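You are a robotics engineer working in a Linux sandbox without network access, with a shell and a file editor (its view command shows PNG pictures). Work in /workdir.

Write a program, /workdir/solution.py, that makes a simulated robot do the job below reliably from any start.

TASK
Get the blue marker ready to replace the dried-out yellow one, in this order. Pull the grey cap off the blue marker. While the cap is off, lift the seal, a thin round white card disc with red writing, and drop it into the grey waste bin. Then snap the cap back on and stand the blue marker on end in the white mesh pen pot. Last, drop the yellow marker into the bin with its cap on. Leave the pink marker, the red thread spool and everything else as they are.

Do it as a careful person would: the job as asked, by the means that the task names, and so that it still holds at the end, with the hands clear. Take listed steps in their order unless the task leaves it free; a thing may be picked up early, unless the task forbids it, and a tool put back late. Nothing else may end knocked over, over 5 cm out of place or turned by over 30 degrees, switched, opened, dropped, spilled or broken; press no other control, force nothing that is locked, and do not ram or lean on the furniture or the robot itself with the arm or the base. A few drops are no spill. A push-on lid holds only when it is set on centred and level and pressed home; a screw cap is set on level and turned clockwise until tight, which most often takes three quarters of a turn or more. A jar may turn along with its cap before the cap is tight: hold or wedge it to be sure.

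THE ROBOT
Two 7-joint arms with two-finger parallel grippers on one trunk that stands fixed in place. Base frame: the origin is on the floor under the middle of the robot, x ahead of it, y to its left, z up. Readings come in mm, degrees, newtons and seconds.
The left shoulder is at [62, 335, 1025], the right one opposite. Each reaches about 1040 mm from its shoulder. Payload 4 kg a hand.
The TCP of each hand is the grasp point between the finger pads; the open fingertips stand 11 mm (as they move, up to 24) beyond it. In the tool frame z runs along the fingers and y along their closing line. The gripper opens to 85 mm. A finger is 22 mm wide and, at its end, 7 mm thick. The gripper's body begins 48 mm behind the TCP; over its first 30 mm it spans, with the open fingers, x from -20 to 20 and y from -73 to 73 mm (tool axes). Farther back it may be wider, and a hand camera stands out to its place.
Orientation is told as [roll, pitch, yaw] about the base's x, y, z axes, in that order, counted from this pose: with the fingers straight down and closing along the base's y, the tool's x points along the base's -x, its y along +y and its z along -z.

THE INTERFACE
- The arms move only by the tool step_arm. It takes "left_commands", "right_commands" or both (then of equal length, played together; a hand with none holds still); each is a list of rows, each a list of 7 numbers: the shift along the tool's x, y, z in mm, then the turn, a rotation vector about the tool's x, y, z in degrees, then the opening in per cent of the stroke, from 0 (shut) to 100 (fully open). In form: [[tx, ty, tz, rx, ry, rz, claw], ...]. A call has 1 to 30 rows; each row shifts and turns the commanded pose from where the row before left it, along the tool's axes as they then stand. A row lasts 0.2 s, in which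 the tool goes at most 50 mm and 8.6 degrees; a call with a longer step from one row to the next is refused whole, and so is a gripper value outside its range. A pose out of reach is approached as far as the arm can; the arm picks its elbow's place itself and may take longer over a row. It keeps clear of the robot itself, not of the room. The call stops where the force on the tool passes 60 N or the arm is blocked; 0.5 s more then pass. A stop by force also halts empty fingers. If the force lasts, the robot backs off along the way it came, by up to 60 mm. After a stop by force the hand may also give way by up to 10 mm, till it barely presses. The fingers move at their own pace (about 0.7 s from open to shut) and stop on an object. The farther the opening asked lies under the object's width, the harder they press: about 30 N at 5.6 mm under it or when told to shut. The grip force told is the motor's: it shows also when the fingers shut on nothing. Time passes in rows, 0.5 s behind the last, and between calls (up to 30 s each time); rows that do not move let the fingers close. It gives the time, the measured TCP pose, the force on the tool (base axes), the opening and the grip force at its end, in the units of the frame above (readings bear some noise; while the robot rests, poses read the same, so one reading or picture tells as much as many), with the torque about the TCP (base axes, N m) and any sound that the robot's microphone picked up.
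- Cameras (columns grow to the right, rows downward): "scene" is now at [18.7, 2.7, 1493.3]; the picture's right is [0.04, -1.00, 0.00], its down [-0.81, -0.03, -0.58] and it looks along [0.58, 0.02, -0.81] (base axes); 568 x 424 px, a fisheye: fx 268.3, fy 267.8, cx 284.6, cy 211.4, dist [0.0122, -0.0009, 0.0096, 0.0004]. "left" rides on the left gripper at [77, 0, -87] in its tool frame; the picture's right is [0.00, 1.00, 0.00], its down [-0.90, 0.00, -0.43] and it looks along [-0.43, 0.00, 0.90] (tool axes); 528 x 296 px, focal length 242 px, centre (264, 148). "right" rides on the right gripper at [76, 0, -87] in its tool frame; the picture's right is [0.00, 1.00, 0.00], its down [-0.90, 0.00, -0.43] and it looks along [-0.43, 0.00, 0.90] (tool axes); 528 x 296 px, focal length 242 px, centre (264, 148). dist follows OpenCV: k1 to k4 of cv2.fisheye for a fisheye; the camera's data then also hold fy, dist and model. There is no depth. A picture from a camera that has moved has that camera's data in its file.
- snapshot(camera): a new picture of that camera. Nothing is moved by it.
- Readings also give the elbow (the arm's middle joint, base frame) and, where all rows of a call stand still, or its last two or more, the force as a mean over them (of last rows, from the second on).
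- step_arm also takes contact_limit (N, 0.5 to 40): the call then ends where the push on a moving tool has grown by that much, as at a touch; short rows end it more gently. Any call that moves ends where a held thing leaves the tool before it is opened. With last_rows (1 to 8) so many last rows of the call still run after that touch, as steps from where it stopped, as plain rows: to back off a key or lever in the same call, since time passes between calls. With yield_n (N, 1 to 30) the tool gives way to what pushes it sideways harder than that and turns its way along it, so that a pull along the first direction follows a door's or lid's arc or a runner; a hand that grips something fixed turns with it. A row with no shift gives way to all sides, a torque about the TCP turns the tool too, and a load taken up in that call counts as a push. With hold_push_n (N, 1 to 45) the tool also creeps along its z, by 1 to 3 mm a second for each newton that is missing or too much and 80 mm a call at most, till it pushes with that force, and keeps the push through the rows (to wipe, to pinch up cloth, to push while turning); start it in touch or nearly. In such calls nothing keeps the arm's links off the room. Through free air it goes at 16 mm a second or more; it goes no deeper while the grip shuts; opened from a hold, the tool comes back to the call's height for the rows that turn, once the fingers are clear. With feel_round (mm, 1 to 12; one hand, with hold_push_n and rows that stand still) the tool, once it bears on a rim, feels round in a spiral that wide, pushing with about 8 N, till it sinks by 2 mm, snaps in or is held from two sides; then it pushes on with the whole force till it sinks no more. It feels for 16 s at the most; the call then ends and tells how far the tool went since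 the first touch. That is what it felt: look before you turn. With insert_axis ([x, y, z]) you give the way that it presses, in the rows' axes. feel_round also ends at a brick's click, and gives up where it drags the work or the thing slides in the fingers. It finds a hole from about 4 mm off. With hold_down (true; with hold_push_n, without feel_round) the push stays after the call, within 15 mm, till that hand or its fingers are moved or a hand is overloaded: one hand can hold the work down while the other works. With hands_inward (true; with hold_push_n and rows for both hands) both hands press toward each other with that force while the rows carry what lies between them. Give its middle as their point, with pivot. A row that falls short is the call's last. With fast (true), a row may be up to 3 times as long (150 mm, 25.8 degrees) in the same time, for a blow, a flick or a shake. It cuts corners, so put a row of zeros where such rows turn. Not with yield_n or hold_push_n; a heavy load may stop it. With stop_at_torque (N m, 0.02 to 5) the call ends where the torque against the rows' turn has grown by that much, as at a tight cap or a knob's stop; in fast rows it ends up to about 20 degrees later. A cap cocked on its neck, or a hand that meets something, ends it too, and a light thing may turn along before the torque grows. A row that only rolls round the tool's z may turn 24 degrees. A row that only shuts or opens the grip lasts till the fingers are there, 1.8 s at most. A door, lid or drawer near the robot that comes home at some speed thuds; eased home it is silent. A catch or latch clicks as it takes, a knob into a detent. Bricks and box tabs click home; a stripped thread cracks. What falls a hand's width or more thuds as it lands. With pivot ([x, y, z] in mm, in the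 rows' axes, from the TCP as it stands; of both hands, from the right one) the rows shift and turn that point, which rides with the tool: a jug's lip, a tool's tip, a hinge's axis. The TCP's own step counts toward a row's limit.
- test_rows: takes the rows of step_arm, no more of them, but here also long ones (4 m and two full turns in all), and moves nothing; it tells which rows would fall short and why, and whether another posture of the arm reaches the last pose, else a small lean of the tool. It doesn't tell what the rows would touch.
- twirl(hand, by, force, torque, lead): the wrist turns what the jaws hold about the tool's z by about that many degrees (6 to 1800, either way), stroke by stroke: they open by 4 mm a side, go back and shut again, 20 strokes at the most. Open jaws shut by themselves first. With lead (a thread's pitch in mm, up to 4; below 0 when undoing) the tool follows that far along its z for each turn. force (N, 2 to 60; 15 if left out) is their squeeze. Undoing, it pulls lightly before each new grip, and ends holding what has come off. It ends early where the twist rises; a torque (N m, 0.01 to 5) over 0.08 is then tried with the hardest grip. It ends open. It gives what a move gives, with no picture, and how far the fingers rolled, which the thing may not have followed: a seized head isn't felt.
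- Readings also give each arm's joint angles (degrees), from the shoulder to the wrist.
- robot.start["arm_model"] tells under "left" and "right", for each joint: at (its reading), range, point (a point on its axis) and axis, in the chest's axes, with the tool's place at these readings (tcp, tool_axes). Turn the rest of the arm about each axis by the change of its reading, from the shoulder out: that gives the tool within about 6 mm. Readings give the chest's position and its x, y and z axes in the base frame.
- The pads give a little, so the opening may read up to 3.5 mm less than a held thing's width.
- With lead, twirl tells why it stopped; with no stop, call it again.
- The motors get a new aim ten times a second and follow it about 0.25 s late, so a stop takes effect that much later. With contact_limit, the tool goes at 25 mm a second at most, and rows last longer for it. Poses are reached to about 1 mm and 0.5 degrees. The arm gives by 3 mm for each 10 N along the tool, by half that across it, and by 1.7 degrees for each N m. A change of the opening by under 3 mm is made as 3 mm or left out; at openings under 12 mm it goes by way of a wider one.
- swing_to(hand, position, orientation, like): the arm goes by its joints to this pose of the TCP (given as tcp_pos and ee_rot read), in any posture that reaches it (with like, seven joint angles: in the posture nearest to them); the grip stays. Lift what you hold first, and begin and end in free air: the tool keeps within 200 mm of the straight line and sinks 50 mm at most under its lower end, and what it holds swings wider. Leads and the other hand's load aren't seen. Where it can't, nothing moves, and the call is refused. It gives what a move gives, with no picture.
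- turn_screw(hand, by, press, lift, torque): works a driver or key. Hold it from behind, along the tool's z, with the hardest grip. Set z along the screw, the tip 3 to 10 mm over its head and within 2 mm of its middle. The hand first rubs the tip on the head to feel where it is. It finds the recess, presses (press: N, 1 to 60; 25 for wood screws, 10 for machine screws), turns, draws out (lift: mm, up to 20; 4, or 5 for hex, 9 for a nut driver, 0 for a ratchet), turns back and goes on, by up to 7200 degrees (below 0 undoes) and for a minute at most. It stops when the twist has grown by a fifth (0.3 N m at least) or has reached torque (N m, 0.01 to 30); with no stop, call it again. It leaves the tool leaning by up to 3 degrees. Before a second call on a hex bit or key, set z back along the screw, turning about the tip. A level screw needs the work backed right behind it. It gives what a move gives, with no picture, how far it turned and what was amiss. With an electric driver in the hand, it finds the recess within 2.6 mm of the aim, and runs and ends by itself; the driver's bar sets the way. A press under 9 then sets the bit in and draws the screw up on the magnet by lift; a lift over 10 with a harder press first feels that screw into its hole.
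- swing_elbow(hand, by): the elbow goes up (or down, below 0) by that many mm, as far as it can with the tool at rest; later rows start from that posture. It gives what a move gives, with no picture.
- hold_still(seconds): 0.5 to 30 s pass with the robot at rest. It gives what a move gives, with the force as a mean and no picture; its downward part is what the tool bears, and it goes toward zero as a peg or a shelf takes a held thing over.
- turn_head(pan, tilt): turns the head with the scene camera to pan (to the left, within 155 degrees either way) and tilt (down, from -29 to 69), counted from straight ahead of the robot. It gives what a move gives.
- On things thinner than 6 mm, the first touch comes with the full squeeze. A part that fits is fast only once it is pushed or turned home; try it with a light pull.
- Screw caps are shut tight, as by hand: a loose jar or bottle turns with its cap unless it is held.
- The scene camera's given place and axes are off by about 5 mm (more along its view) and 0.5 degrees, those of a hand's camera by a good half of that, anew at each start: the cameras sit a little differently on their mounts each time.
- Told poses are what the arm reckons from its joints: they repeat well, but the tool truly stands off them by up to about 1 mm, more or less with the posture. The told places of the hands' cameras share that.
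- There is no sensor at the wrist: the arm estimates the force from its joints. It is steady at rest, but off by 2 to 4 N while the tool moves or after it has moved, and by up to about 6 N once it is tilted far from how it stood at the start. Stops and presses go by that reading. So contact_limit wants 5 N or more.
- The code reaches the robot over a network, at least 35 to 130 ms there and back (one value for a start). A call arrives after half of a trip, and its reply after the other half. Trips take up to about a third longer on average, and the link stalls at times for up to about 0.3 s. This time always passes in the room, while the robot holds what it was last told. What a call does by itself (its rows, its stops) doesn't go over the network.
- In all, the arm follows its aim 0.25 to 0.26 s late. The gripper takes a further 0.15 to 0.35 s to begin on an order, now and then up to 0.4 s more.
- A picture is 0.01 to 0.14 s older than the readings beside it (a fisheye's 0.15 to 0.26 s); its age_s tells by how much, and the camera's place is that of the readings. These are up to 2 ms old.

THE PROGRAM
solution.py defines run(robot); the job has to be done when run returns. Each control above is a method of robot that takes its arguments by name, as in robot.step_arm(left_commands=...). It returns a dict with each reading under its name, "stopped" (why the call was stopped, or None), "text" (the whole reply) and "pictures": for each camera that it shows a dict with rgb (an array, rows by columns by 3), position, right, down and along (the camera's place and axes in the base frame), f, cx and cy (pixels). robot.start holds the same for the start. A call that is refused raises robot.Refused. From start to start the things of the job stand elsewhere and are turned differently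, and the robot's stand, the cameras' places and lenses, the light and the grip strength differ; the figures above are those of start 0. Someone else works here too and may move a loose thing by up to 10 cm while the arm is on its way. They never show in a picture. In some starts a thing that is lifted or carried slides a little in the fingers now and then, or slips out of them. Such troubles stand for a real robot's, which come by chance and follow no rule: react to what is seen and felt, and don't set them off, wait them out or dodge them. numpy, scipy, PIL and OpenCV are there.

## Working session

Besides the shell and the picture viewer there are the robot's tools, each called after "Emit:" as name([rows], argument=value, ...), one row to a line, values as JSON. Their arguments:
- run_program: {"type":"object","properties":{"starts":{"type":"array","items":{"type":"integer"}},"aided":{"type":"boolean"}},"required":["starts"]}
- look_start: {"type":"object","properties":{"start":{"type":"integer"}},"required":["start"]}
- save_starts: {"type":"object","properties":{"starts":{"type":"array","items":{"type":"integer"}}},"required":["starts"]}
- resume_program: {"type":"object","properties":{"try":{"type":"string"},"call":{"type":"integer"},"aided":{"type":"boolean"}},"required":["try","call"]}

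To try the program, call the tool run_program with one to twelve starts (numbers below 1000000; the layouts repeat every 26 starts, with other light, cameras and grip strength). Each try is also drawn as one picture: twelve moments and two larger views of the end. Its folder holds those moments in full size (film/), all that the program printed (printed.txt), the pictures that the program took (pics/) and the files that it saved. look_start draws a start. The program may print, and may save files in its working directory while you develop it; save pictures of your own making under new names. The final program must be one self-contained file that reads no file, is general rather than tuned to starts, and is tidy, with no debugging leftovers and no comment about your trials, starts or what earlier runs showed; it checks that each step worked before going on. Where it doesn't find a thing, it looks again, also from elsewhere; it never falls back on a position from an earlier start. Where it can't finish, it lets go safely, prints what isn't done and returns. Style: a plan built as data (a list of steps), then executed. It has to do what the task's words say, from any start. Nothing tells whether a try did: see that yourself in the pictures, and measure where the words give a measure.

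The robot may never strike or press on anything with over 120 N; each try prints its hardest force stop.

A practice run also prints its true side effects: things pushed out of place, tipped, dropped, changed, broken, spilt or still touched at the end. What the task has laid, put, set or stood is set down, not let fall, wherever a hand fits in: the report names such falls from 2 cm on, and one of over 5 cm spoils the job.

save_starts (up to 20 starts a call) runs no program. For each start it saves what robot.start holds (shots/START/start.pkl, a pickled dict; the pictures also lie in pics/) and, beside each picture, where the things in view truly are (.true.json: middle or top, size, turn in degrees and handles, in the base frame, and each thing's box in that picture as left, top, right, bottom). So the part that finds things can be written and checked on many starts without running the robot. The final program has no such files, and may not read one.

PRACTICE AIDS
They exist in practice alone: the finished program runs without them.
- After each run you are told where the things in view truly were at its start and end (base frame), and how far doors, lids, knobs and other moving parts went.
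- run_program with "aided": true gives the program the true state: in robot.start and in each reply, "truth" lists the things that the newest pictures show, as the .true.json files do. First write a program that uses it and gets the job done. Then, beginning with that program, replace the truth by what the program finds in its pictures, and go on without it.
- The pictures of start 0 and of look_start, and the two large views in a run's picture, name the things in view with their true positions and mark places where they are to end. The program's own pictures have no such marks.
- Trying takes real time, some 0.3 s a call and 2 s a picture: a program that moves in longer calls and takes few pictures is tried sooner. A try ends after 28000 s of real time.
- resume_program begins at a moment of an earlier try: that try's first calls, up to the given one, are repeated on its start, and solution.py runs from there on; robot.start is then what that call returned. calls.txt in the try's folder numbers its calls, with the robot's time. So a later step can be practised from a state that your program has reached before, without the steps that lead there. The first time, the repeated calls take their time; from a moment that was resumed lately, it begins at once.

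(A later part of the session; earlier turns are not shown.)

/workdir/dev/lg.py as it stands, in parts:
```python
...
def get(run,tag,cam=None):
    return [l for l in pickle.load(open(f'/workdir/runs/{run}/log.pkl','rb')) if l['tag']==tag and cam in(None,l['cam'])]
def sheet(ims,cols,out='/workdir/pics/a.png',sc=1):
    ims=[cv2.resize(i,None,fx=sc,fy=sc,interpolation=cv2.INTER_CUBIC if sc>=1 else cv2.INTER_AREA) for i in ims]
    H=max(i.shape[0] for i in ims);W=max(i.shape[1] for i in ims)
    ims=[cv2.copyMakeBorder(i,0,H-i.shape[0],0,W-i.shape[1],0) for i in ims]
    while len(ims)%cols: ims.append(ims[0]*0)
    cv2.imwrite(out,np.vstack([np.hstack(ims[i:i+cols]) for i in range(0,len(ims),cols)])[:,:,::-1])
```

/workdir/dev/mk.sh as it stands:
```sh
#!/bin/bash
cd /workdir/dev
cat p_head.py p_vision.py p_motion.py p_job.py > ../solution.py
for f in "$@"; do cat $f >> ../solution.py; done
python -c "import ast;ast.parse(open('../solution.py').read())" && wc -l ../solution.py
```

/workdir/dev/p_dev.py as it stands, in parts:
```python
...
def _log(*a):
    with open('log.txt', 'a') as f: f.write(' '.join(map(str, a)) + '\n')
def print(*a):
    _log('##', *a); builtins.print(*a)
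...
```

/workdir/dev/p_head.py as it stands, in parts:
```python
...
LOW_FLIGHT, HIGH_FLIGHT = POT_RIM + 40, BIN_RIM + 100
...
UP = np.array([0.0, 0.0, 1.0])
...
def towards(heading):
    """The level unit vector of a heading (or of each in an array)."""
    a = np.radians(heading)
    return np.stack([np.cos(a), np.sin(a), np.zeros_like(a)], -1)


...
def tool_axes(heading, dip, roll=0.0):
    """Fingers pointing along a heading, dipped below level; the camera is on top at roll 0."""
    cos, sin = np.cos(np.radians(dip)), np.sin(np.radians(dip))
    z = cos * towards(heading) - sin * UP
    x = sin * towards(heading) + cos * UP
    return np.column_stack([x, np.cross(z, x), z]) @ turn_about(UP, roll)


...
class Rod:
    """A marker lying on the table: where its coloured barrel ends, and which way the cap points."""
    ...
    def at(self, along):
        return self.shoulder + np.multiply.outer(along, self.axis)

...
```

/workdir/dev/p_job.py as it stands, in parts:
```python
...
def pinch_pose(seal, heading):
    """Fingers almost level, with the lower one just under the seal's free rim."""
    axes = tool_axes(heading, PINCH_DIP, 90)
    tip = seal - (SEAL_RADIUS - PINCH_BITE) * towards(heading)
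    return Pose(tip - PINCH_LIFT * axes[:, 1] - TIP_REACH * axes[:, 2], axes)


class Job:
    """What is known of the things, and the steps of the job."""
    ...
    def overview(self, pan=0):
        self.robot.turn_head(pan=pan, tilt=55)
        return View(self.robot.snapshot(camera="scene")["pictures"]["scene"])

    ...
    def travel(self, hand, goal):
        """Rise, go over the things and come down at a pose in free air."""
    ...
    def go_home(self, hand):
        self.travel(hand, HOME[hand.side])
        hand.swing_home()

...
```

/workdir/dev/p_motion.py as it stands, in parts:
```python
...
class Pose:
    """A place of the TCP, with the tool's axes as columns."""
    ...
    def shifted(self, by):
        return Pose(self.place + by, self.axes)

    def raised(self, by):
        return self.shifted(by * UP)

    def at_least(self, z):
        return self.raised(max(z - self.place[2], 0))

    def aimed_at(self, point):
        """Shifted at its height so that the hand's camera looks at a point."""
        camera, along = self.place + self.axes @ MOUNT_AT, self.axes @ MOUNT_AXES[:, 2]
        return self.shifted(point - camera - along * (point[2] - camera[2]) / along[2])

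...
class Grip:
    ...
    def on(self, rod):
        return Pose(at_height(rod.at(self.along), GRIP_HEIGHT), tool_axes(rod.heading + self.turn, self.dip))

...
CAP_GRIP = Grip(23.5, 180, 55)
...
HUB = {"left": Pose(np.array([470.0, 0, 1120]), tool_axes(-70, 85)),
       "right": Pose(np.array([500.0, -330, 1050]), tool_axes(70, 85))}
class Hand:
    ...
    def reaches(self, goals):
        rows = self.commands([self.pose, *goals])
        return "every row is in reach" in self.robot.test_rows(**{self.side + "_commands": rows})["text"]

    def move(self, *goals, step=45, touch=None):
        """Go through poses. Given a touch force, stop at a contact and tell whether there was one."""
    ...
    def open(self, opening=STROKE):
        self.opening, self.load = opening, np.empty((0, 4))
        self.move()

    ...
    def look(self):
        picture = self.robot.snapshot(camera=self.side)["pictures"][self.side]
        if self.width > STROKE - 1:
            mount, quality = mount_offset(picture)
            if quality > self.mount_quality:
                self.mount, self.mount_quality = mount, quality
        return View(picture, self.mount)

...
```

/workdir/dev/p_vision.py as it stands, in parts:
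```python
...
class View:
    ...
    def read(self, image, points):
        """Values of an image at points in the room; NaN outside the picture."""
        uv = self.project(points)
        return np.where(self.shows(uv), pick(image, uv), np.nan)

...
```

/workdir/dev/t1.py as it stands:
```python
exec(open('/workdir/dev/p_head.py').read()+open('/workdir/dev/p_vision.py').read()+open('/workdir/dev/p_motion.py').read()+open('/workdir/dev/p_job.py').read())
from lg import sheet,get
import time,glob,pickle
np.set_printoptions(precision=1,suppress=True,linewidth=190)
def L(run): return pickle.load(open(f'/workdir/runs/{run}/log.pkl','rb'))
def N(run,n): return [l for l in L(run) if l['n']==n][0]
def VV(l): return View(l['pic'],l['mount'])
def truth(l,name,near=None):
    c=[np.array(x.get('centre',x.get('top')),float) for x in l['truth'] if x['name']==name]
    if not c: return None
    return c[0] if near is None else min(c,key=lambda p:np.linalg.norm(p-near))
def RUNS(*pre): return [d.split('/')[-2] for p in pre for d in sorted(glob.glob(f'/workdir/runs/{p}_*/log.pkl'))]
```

View /workdir/runs/013_start104/film.png

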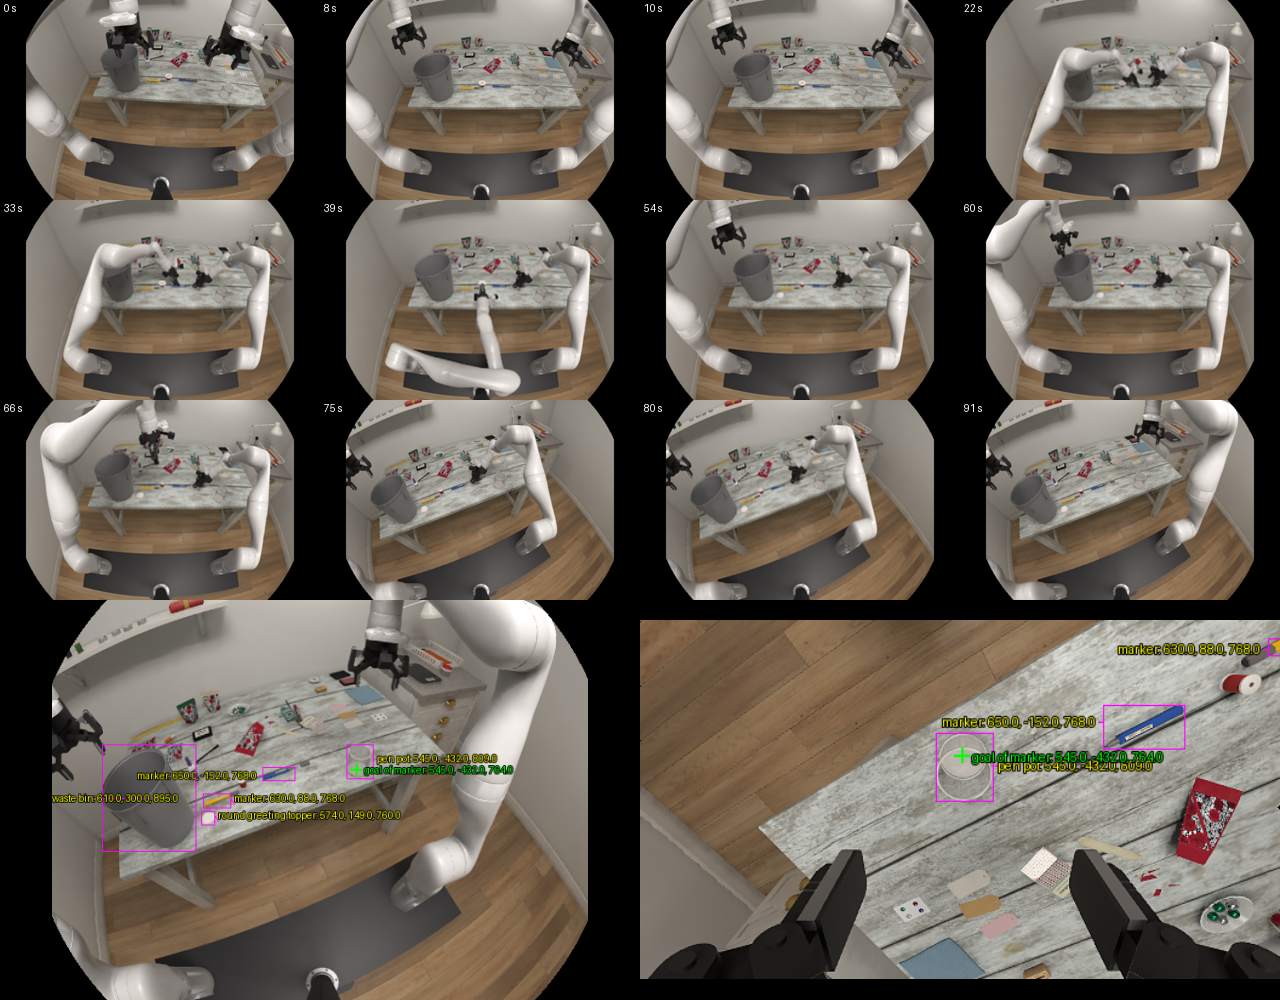

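```bash
cd /workdir && sed -n '36,200p' runs/013_start104/log.txt | cut -c1-230 | head -70; cat dev/lg.py; cat dev/mont.py
```

```text
   = sight True [650.  -10.3 803. ]
36 l pinch_seal<bin_seal 38.6 [588.7 -10.5 818.3] F [-6.0, -1.6, 1.9] w 26.9 q [100  94  72 112  -5 -14  -2]
37 snap left pinch_seal<bin_seal
38 l pinch_seal<bin_seal 40.3 [613.7 -10.2 818.4] F [-4.9, -1.4, 1.4] w 26.9 q [ 96  94  73 109  -4 -15  -1]
39 l shut<pinch_seal<bin_seal 41.7 [614.1 -10.4 818.4] F [-4.6, -1.2, 1.8] w 0.3 q [ 96  94  73 109  -4 -15  -1]
40 l pinch_seal<bin_seal 43.0 [613.3  -9.9 878.5] F [-5.4, -0.8, -0.6] w 0.3 q [ 96  85  75 112   1 -15   2]
42 l travel<hover_over_bin<drop_into_bin 47.5 [ 557.   188.5 1126.1] F [-1.9, -1.1, 0.5] w 0.0 q [ 32  24  27  64 -11  88  78] heard: thud stopped in row 17 (left hand): the held thing left the tool; the commanded pose is now the 
## Could not drop the seal into the bin: stopped in row 17 (left hand): the held thing left the tool; the commanded pose is now the measured one.
43 l open<let_go<stand_back 48.9 [ 557.   188.5 1126.1] F [-1.8, -0.9, 0.6] w 38.1 q [ 32  24  27  64 -11  88  78]
44 l let_go<stand_back 49.9 [ 556.6  188.9 1175.8] F [-1.4, -0.3, -0.2] w 38.1 q [ 30  25  26  53 -12  97  77]
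45 l open<let_go<stand_back 51.6 [ 556.6  189.  1176. ] F [-1.9, -0.6, 0.6] w 85.2 q [ 29  25  26  53 -12  97  77]
47 l travel<go_home<stand_back 54.3 [ 480.8  301.3 1220.2] F [-1.6, 1.0, -1.2] w 85.2 q [ 13  17  16  54  -5 109 161]
48 l swing_home<go_home<stand_back 55.8 [ 479.5  299.8 1220.3] F [-1.9, 0.1, -0.6] w 85.2 q [  4  17  -1  54   0 109 156]
50 l travel<hover_over_bin<is_binned 58.4 [ 608.9  299.7 1129.5] F [-1.3, -0.4, -0.1] w 85.2 q [ 8 26 10 59 -5 86 94]
51 snap left sight<hover_over_bin<is_binned round gree[574, 149, 760]/-66.0/180
   = sight True [ 609.9  298.1 1030. ]
52 snap left is_binned<bin_seal
54 snap scene overview<views<locate
56 l travel<views<locate 62.6 [ 480.   300.4 1220.1] F [-1.6, -0.1, 0.4] w 85.2 q [  1  17  -4  54   1 109 156]
57 snap left views<locate<pinch_seal
59 l travel<views<locate 66.2 [ 520.6   20.5 1130.2] F [-2.5, 0.9, -1.0] w 85.2 q [ 31  31   4  50 -11  94  62]
60 snap left views<locate<pinch_seal
62 l travel<views<locate 68.3 [ 540.5 -149.9 1050.5] F [-2.1, 0.5, 0.2] w 85.2 q [ 36  42   1  49 -21  75  57]
63 snap left views<locate<pinch_seal
65 l travel<go_home<views 72.3 [ 480.   300.8 1220.4] F [-1.3, -1.2, -1.0] w 85.2 q [  0  17  -6  54   2 109 155]
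66 l swing_home<go_home<views 73.2 [ 480.   300.3 1220.3] F [-1.7, 0.1, 0.0] w 85.2 q [  2  17  -2  54   0 109 156]
68 snap scene overview<views<locate
69 test reaches<choose<travel left hand would fall short: row 2, 3 (row 2: joint 4 at its end (1 is at the shoulder); short by 527.0 mm and 50.0 degrees; no clear posture reaches the last pose from here)
70 test reaches<choose<travel left hand would fall short: row 3, 4 (row 3: joint 4 at its end (1 is at the shoulder); short by 522.0 mm and 23.0 degrees; no clear posture reaches the last pose from here)
71 test reaches<choose<travel left hand would fall short: row 3, 4 (row 3: joint 4 at its end (1 is at the shoulder); short by 522.0 mm and 23.0 degrees; no clear posture reaches the last pose from here)
72 test reaches<choose<travel left hand would fall short: row 3, 4 (row 3: joint 4 at its end (1 is at the shoulder); short by 524.0 mm and 24.0 degrees; no clear posture reaches the last pose from here)
## Could not drop the seal into the bin: the left hand finds no clear way.
74 l travel<go_home<stand_back 75.9 [ 480.1  300.4 1220.2] F [-1.9, -0.1, -0.1] w 85.2 q [  2  17  -2  54   0 109 156]
75 l swing_home<go_home<stand_back 76.7 [ 480.1  300.4 1220.2] F [-1.6, -0.1, -0.3] w 85.2 q [  2  17  -2  54   0 109 156]
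76 test reaches<choose<travel left hand would fall short: row 2, 3 (row 2: joint 4 at its end (1 is at the shoulder); short by 527.0 mm and 50.0 degrees; no clear posture reaches the last pose from here)
77 test reaches<choose<travel left hand would fall short: row 3, 4 (row 3: joint 4 at its end (1 is at the shoulder); short by 522.0 mm and 23.0 degrees; no clear posture reaches the last pose from here)
78 test reaches<choose<travel left hand would fall short: row 3, 4 (row 3: joint 4 at its end (1 is at the shoulder); short by 522.0 mm and 23.0 degrees; no clear posture reaches the last pose from here)
79 test reaches<choose<travel left hand would fall short: row 3, 4 (row 3: joint 4 at its end (1 is at the shoulder); short by 524.0 mm and 24.0 degrees; no clear posture reaches the last pose from here)
## Could not drop the seal into the bin: the left hand finds no clear way.
81 l travel<go_home<stand_back 77.8 [ 480.1  300.4 1220.2] F [-1.8, -0.1, -0.2] w 85.2 q [  2  17  -2  54   0 109 156]
82 l swing_home<go_home<stand_back 78.6 [ 480.1  300.4 1220.2] F [-1.7, 0.0, -0.3] w 85.2 q [  2  17  -2  54   0 109 156]
83 test reaches<choose<travel left hand would fall short: row 2, 3 (row 2: joint 4 at its end (1 is at the shoulder); short by 527.0 mm and 50.0 degrees; no clear posture reaches the last pose from here)
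84 test reaches<choose<travel left hand would fall short: row 3, 4 (row 3: joint 4 at its end (1 is at the shoulder); short by 522.0 mm and 23.0 degrees; no clear posture reaches the last pose from here)
85 test reaches<choose<travel left hand would fall short: row 3, 4 (row 3: joint 4 at its end (1 is at the shoulder); short by 522.0 mm and 23.0 degrees; no clear posture reaches the last pose from here)
86 test reaches<choose<travel left hand would fall short: row 3, 4 (row 3: joint 4 at its end (1 is at the shoulder); short by 524.0 mm and 24.0 degrees; no clear posture reaches the last pose from here)
## Could not drop the seal into the bin: the left hand finds no clear way.
88 l travel<go_home<stand_back 79.6 [ 480.1  300.4 1220.2] F [-1.7, 0.1, 0.0] w 85.2 q [  2  17  -2  54   0 109 156]
89 l swing_home<go_home<stand_back 80.4 [ 480.1  300.4 1220.2] F [-1.8, -0.1, -0.1] w 85.2 q [  2  17  -2  54   0 109 156]
90 r open<let_go<stand_back 81.6 [ 648.5 -262.7  786.8] F [0.2, 2.6, 1.2] w 38.1 q [-12  59  -3  72 -37  62 122]
91 r let_go<stand_back 82.5 [ 648.8 -263.   836.4] F [0.3, 2.3, -0.5] w 38.1 q [-12  54  -3  71 -35  66 118]
92 r open<let_go<stand_back 84.1 [ 649.1 -262.8  836.2] F [-0.4, 2.1, 0.3] w 85.2 q [-12  54  -3  71 -35  66 118]
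94 r travel<go_home<stand_back 87.7 [ 478.6 -399.7 1170.5] F [-0.3, 0.8, 1.0] w 85.2 q [-13  16  -6  65   1  99 158]
95 r swing_home<go_home<stand_back 89.4 [ 479.9 -400.5 1170.6] F [-0.2, 1.1, -0.1] w 85.2 q [-11  16  -2  65   0 100 159]
97 l travel<go_home<stand_back 90.2 [ 480.1  300.4 1220.2] F [-2.3, 1.2, 0.1] w 85.2 q [  2  17  -2  54   0 109 156]
98 l swing_home<go_home<stand_back 91.0 [ 480.1  300.4 1220.2] F [-2.2, 1.3, 0.1] w 85.2 q [  2  17  -2  54   0 109 156]
## Not done: drop the seal into the bin; snap the cap back on; stand the blue marker in the pen pot; drop the yellow marker into the bin.
import pickle,sys,cv2,numpy as np
def get(run,tag,cam=None):
    return [l for l in pickle.load(open(f'/workdir/runs/{run}/log.pkl','rb')) if l['tag']==tag and cam in(None,l['cam'])]
def sheet(ims,cols,out='/workdir/pics/a.png',sc=1):
    ims=[cv2.resize(i,None,fx=sc,fy=sc,interpolation=cv2.INTER_CUBIC if sc>=1 else cv2.INTER_AREA) for i in ims]
    H=max(i.shape[0] for i in ims);W=max(i.shape[1] for i in ims)
    ims=[cv2.copyMakeBorder(i,0,H-i.shape[0],0,W-i.shape[1],0) for i in ims]
    while len(ims)%cols: ims.append(ims[0]*0)
    cv2.imwrite(out,np.vstack([np.hstack(ims[i:i+cols]) for i in range(0,len(ims),cols)])[:,:,::-1])
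import sys,cv2,numpy as np
# usage: mont.py out scale cols files...
out,sc,cols=sys.argv[1],float(sys.argv[2]),int(sys.argv[3])
ims=[]
for f in sys.argv[4:]:
    crop=None
    if '@' in f: f,c=f.split('@'); crop=list(map(int,c.split(',')))
    im=cv2.imread(f)
    if crop: im=im[crop[1]:crop[3],crop[0]:crop[2]]
    im=cv2.resize(im,None,fx=sc,fy=sc,interpolation=cv2.INTER_CUBIC if sc>=1 else cv2.INTER_AREA)
    cv2.putText(im,'/'.join(f.split('/')[-3::2])[-30:],(3,12),0,0.42,(0,255,255),1)
    ims.append(im)
H=max(i.shape[0] for i in ims);W=max(i.shape[1] for i in ims)
ims=[cv2.copyMakeBorder(i,0,H-i.shape[0],0,W-i.shape[1],0) for i in ims]
while len(ims)%cols: ims.append(ims[0]*0)
cv2.imwrite(out,np.vstack([np.hstack(ims[i:i+cols]) for i in range(0,len(ims),cols)]))
```

```bash
cd /workdir/dev && cat > t20.py <<'E'
exec(open('t1.py').read())
r='013_start104'
sheet([N(r,n)['pic']['rgb'] for n in (51,57,60,63)],2,sc=1.2)
E
python t20.py; sed -n 1,60p kin.py
```

```text
import numpy as np,pickle
from scipy.spatial.transform import Rotation as Rot
from scipy.optimize import least_squares
from base0 import *
class Kin:
    def __init__(s,start,h):
        m=start['arm_model'][h]; C=np.array(start['chest axes']).T; o=np.array(start['chest position'])
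        s.q0=np.array(m['at']); s.rng=np.array(m['range']); s.pt=np.array(m['point'])@C.T+o
        s.ax=np.array(m['axis'])@C.T; s.ax/=np.linalg.norm(s.ax,axis=1)[:,None]
        s.tcp=C@np.array(m['tcp'])+o; s.R=C@np.array(m['tool_axes']).T
    def fk(s,q):
        R=np.eye(3);t=np.zeros(3);P=[];A=[]
        Rs=Rot.from_rotvec(s.ax*np.radians(np.array(q)-s.q0)[:,None]).as_matrix()
        for i in range(7):
            P.append(R@s.pt[i]+t);A.append(R@s.ax[i])
            t=t+R@(s.pt[i]-Rs[i]@s.pt[i]); R=R@Rs[i]
        return R@s.tcp+t,R@s.R,np.array(P),np.array(A)
    def jac(s,q):
        p,R,P,A=s.fk(q)
        return p,R,np.vstack([np.cross(A,p-P).T,A.T*300])*np.pi/180
    def track(s,q,p,R,n=40):
        q=np.array(q,float);p0,R0_,_,_=s.fk(q); rv=Rot.from_matrix(R@R0_.T).as_rotvec(); out=[]
        for i in range(1,n+1):
            pt=p0+(np.array(p)-p0)*i/n; Rt=Rot.from_rotvec(rv*i/n).as_matrix()@R0_
            for _ in range(3):
                a,Ra,J=s.jac(q)
                q=q+np.linalg.pinv(J)@np.r_[pt-a,300*Rot.from_matrix(Rt@Ra.T).as_rotvec()]
            out.append(q.copy())
        return np.array(out)
    def ik(s,p,R,like,w=np.ones(7)):
        def f(q):
            a,Ra,_,_=s.fk(q)
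            return np.r_[np.array(p)-a,300*Rot.from_matrix(R@Ra.T).as_rotvec(),0.02*w*(q-like)]
        r=least_squares(f,np.clip(like,s.rng[:,0]+6,s.rng[:,1]-6),bounds=(s.rng[:,0]+5,s.rng[:,1]-5))
        return r.x,np.linalg.norm(r.fun[:6])
```

View /workdir/pics/a.png

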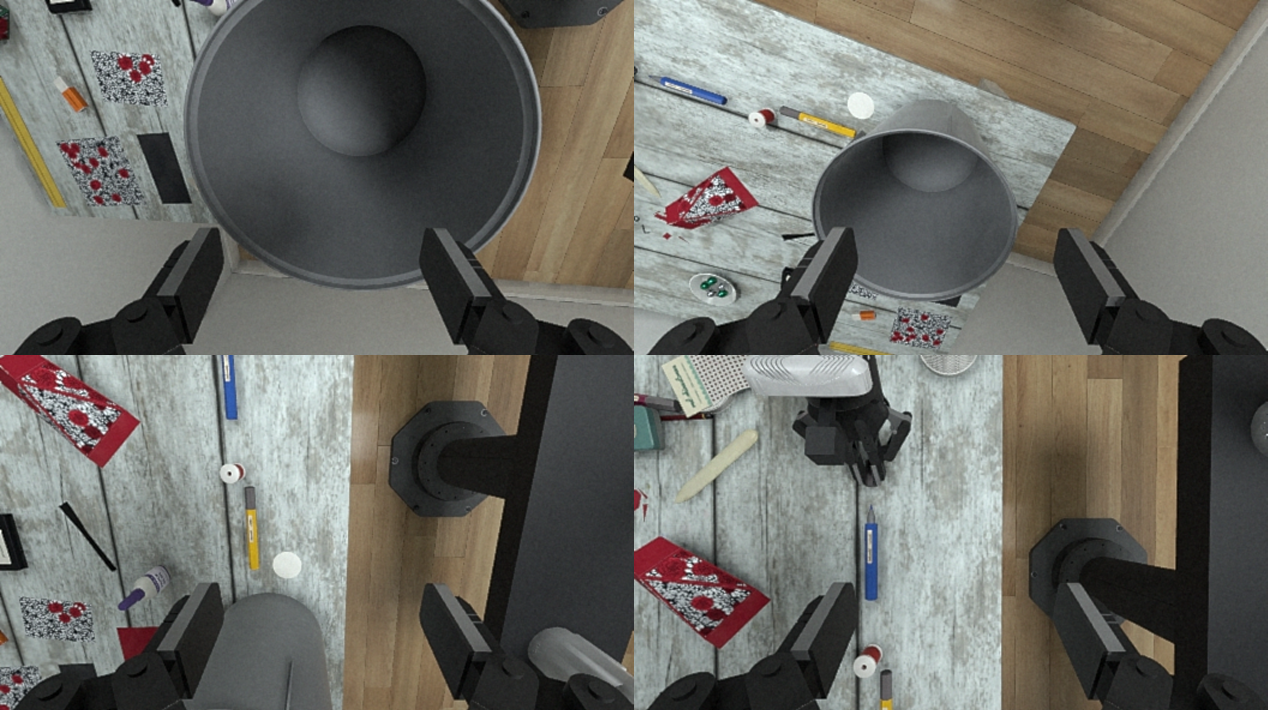

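```bash
cd /workdir/dev && cat > x1.py <<'E'

def _run(robot):
    job = Job(robot); R, Lh = job.right, job.left
    R.look(); job.overview()
    cap = Rod(np.array([648.5, -240, 768.]), -90.)
    job.travel(R, CAP_GRIP.on(cap).at_least(LOW_FLIGHT).aimed_at(cap.at(18))); R.look()
    R.move(CAP_GRIP.on(cap).raised(35)); R.look()
    job.go_home(R)
    for ex in (385, 435, 485):
        for y in (-100, 0, 100, 200, 300):
            seal = np.array([ex + 8., y, 761]); ok = []
            for heading in (0, -20, 20, -40, 40, -60):
                pose, back = pinch_pose(seal, heading), -towards(heading)
                route = [HUB['left'], Pose(seal + [20, -30, 140], tool_axes(-90, 90)), Pose(pose.place + 30 * back + 70 * UP, tool_axes(heading + 25, 35, 90)),
                    pose.shifted(30 * back + 30 * UP), pose.shifted(25 * back), pose, pose.raised(60)]
                if Lh.reaches(route): ok.append(heading)
            _log('REACH', ex, y, ok)
E
./mk.sh p_dev.py x1.py
```

```text
1167 ../solution.py
```

Emit:
resume_program(try="013_start104", call=98, aided=true)

```text
start 104: the program ran to its end; ended at 107 s after 101 calls; force stops 0; side effects: none; picture: runs/014_start104/film.png
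truly, at the start (base frame, mm): marker middle [650.0, -152.0, 768.0], turned -90.0 degrees; round greeting topper middle [650.0, -10.0, 803.0], turned -90.0 degrees; pen pot top [545.0, -432.0, 764.0], turned -119.0 degrees; marker middle [630.0, 88.0, 768.0], turned -90.0 degrees
truly, at the end (base frame, mm): marker middle [650.0, -152.0, 768.0], turned -90.0 degrees; round greeting topper middle [574.0, 149.0, 760.0], turned -66.0 degrees; pen pot top [545.0, -432.0, 764.0], turned -119.0 degrees; marker middle [630.0, 88.0, 768.0], turned -90.0 degrees; waste bin middle [610.0, 300.0, 895.0], turned -90.0 degrees; pen pot middle [545.0, -432.0, 809.0], turned -119.0 degrees
truly, parts that move: gift box lip turns from 0 (shut) to 36 (open) degrees: -0 at the start, -0 to -0 on the way, -0 at the end; tapered flap turns from 90 (shut) to -2 (open) degrees: -2 at the start, -2 to -2 on the way, -2 at the end; gift box side turns from 0 (shut) to 10 (open) degrees: 0 at the start, 0 to 0 on the way, 0 at the end; square flap turns from 90 (shut) to 6 (open) degrees: 6 at the start, 6 to 6 on the way, 6 at the end; rhinestone pack end turns from -30 (shut) to 30 (open) degrees: 16.5 at the start, 16.5 to 16.5 on the way, 16.5 at the end; gift box lip turns from 0 (shut) to 36 (open) degrees: -0 at the start, -0 to -0 on the way, -0 at the end; gift box lip turns from 0 (shut) to 36 (open) degrees: -0 at the start, -0 to -0 on the way, -0 at the end; square flap turns from 90 (shut) to 5 (open) degrees: 5 at the start, 5 to 5 on the way, 5 at the end
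```

```bash
cd /workdir/dev && grep REACH ../runs/014_start104/log.txt; grep "^[0-9]* test" ../runs/014_start104/log.txt | cut -c1-200 | head -8; cat > t20.py <<'E'
exec(open('t1.py').read())
r='014_start104'
ls=L(r)
sheet([l['pic']['rgb'][:296] for l in ls],2,sc=1.2)
for l in ls: print(l['n'],l['cam'],[ (t['centre'],t.get('size')) for t in l['truth'] if t['name']=='marker cap'])
E
python t20.py
```

```text
REACH 385 -100 [0, -20, -40]
REACH 385 0 [-20, 20, 40]
REACH 385 100 [20, 40]
REACH 385 200 [20, 40]
REACH 385 300 [40]
REACH 435 -100 [0, -20, 20, -40, 40, -60]
REACH 435 0 [-20, 20, 40]
REACH 435 100 [0, 20, 40]
REACH 435 200 [20, 40]
REACH 435 300 [40]
REACH 485 -100 [0, -20, 20, -40, -60]
REACH 485 0 [0, -20, 20, 40]
REACH 485 100 [0, 20, 40]
REACH 485 200 [20, 40]
REACH 485 300 [40, -60]
14 test reaches<_run left hand would fall short: row 3, 4, 5, 6, 7 (row 3: the arm would meet the other arm; short by 9.0 mm and 6.0 degrees; another posture of the arm reaches the last pose)
16 test reaches<_run left hand would fall short: row 4, 5, 6, 7 (row 4: the arm would meet the other arm; short by 22.0 mm and 17.0 degrees; no clear posture reaches the last pose from here; it does w
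17 test reaches<_run left hand would fall short: row 4, 5, 6, 7 (row 4: joint 4 at its end (1 is at the shoulder); short by 40.0 mm and 30.0 degrees; another posture of the arm reaches the last pose)
18 test reaches<_run left hand would fall short: row 4 (row 4: the arm would meet the robot's body; short by 34.0 mm and 26.0 degrees; another posture of the arm reaches the last pose)
21 test reaches<_run left hand would fall short: row 3, 4, 5, 6, 7 (row 3: joint 4 at its end (1 is at the shoulder); short by 8.0 mm and 4.0 degrees; no clear posture reaches the last pose from here;
23 test reaches<_run left hand would fall short: row 3, 4, 5, 6, 7 (row 3: joint 4 at its end (1 is at the shoulder); short by 30.0 mm and 16.0 degrees; no clear posture reaches the last pose from her
24 test reaches<_run left hand would fall short: row 4 (row 4: the arm would meet the robot's body; short by 29.0 mm and 23.0 degrees; another posture of the arm reaches the last pose)
25 test reaches<_run left hand would fall short: row 3, 4, 5, 6, 7 (row 3: joint 4 at its end (1 is at the shoulder); short by 14.0 mm and 7.0 degrees; no clear posture reaches the last pose from here
1 right []
3 scene []
6 right [([650.0, -259.0, 768.0], [15.0, 15.0, 36.0])]
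8 right [([650.0, -259.0, 768.0], [15.0, 15.0, 36.0])]
```

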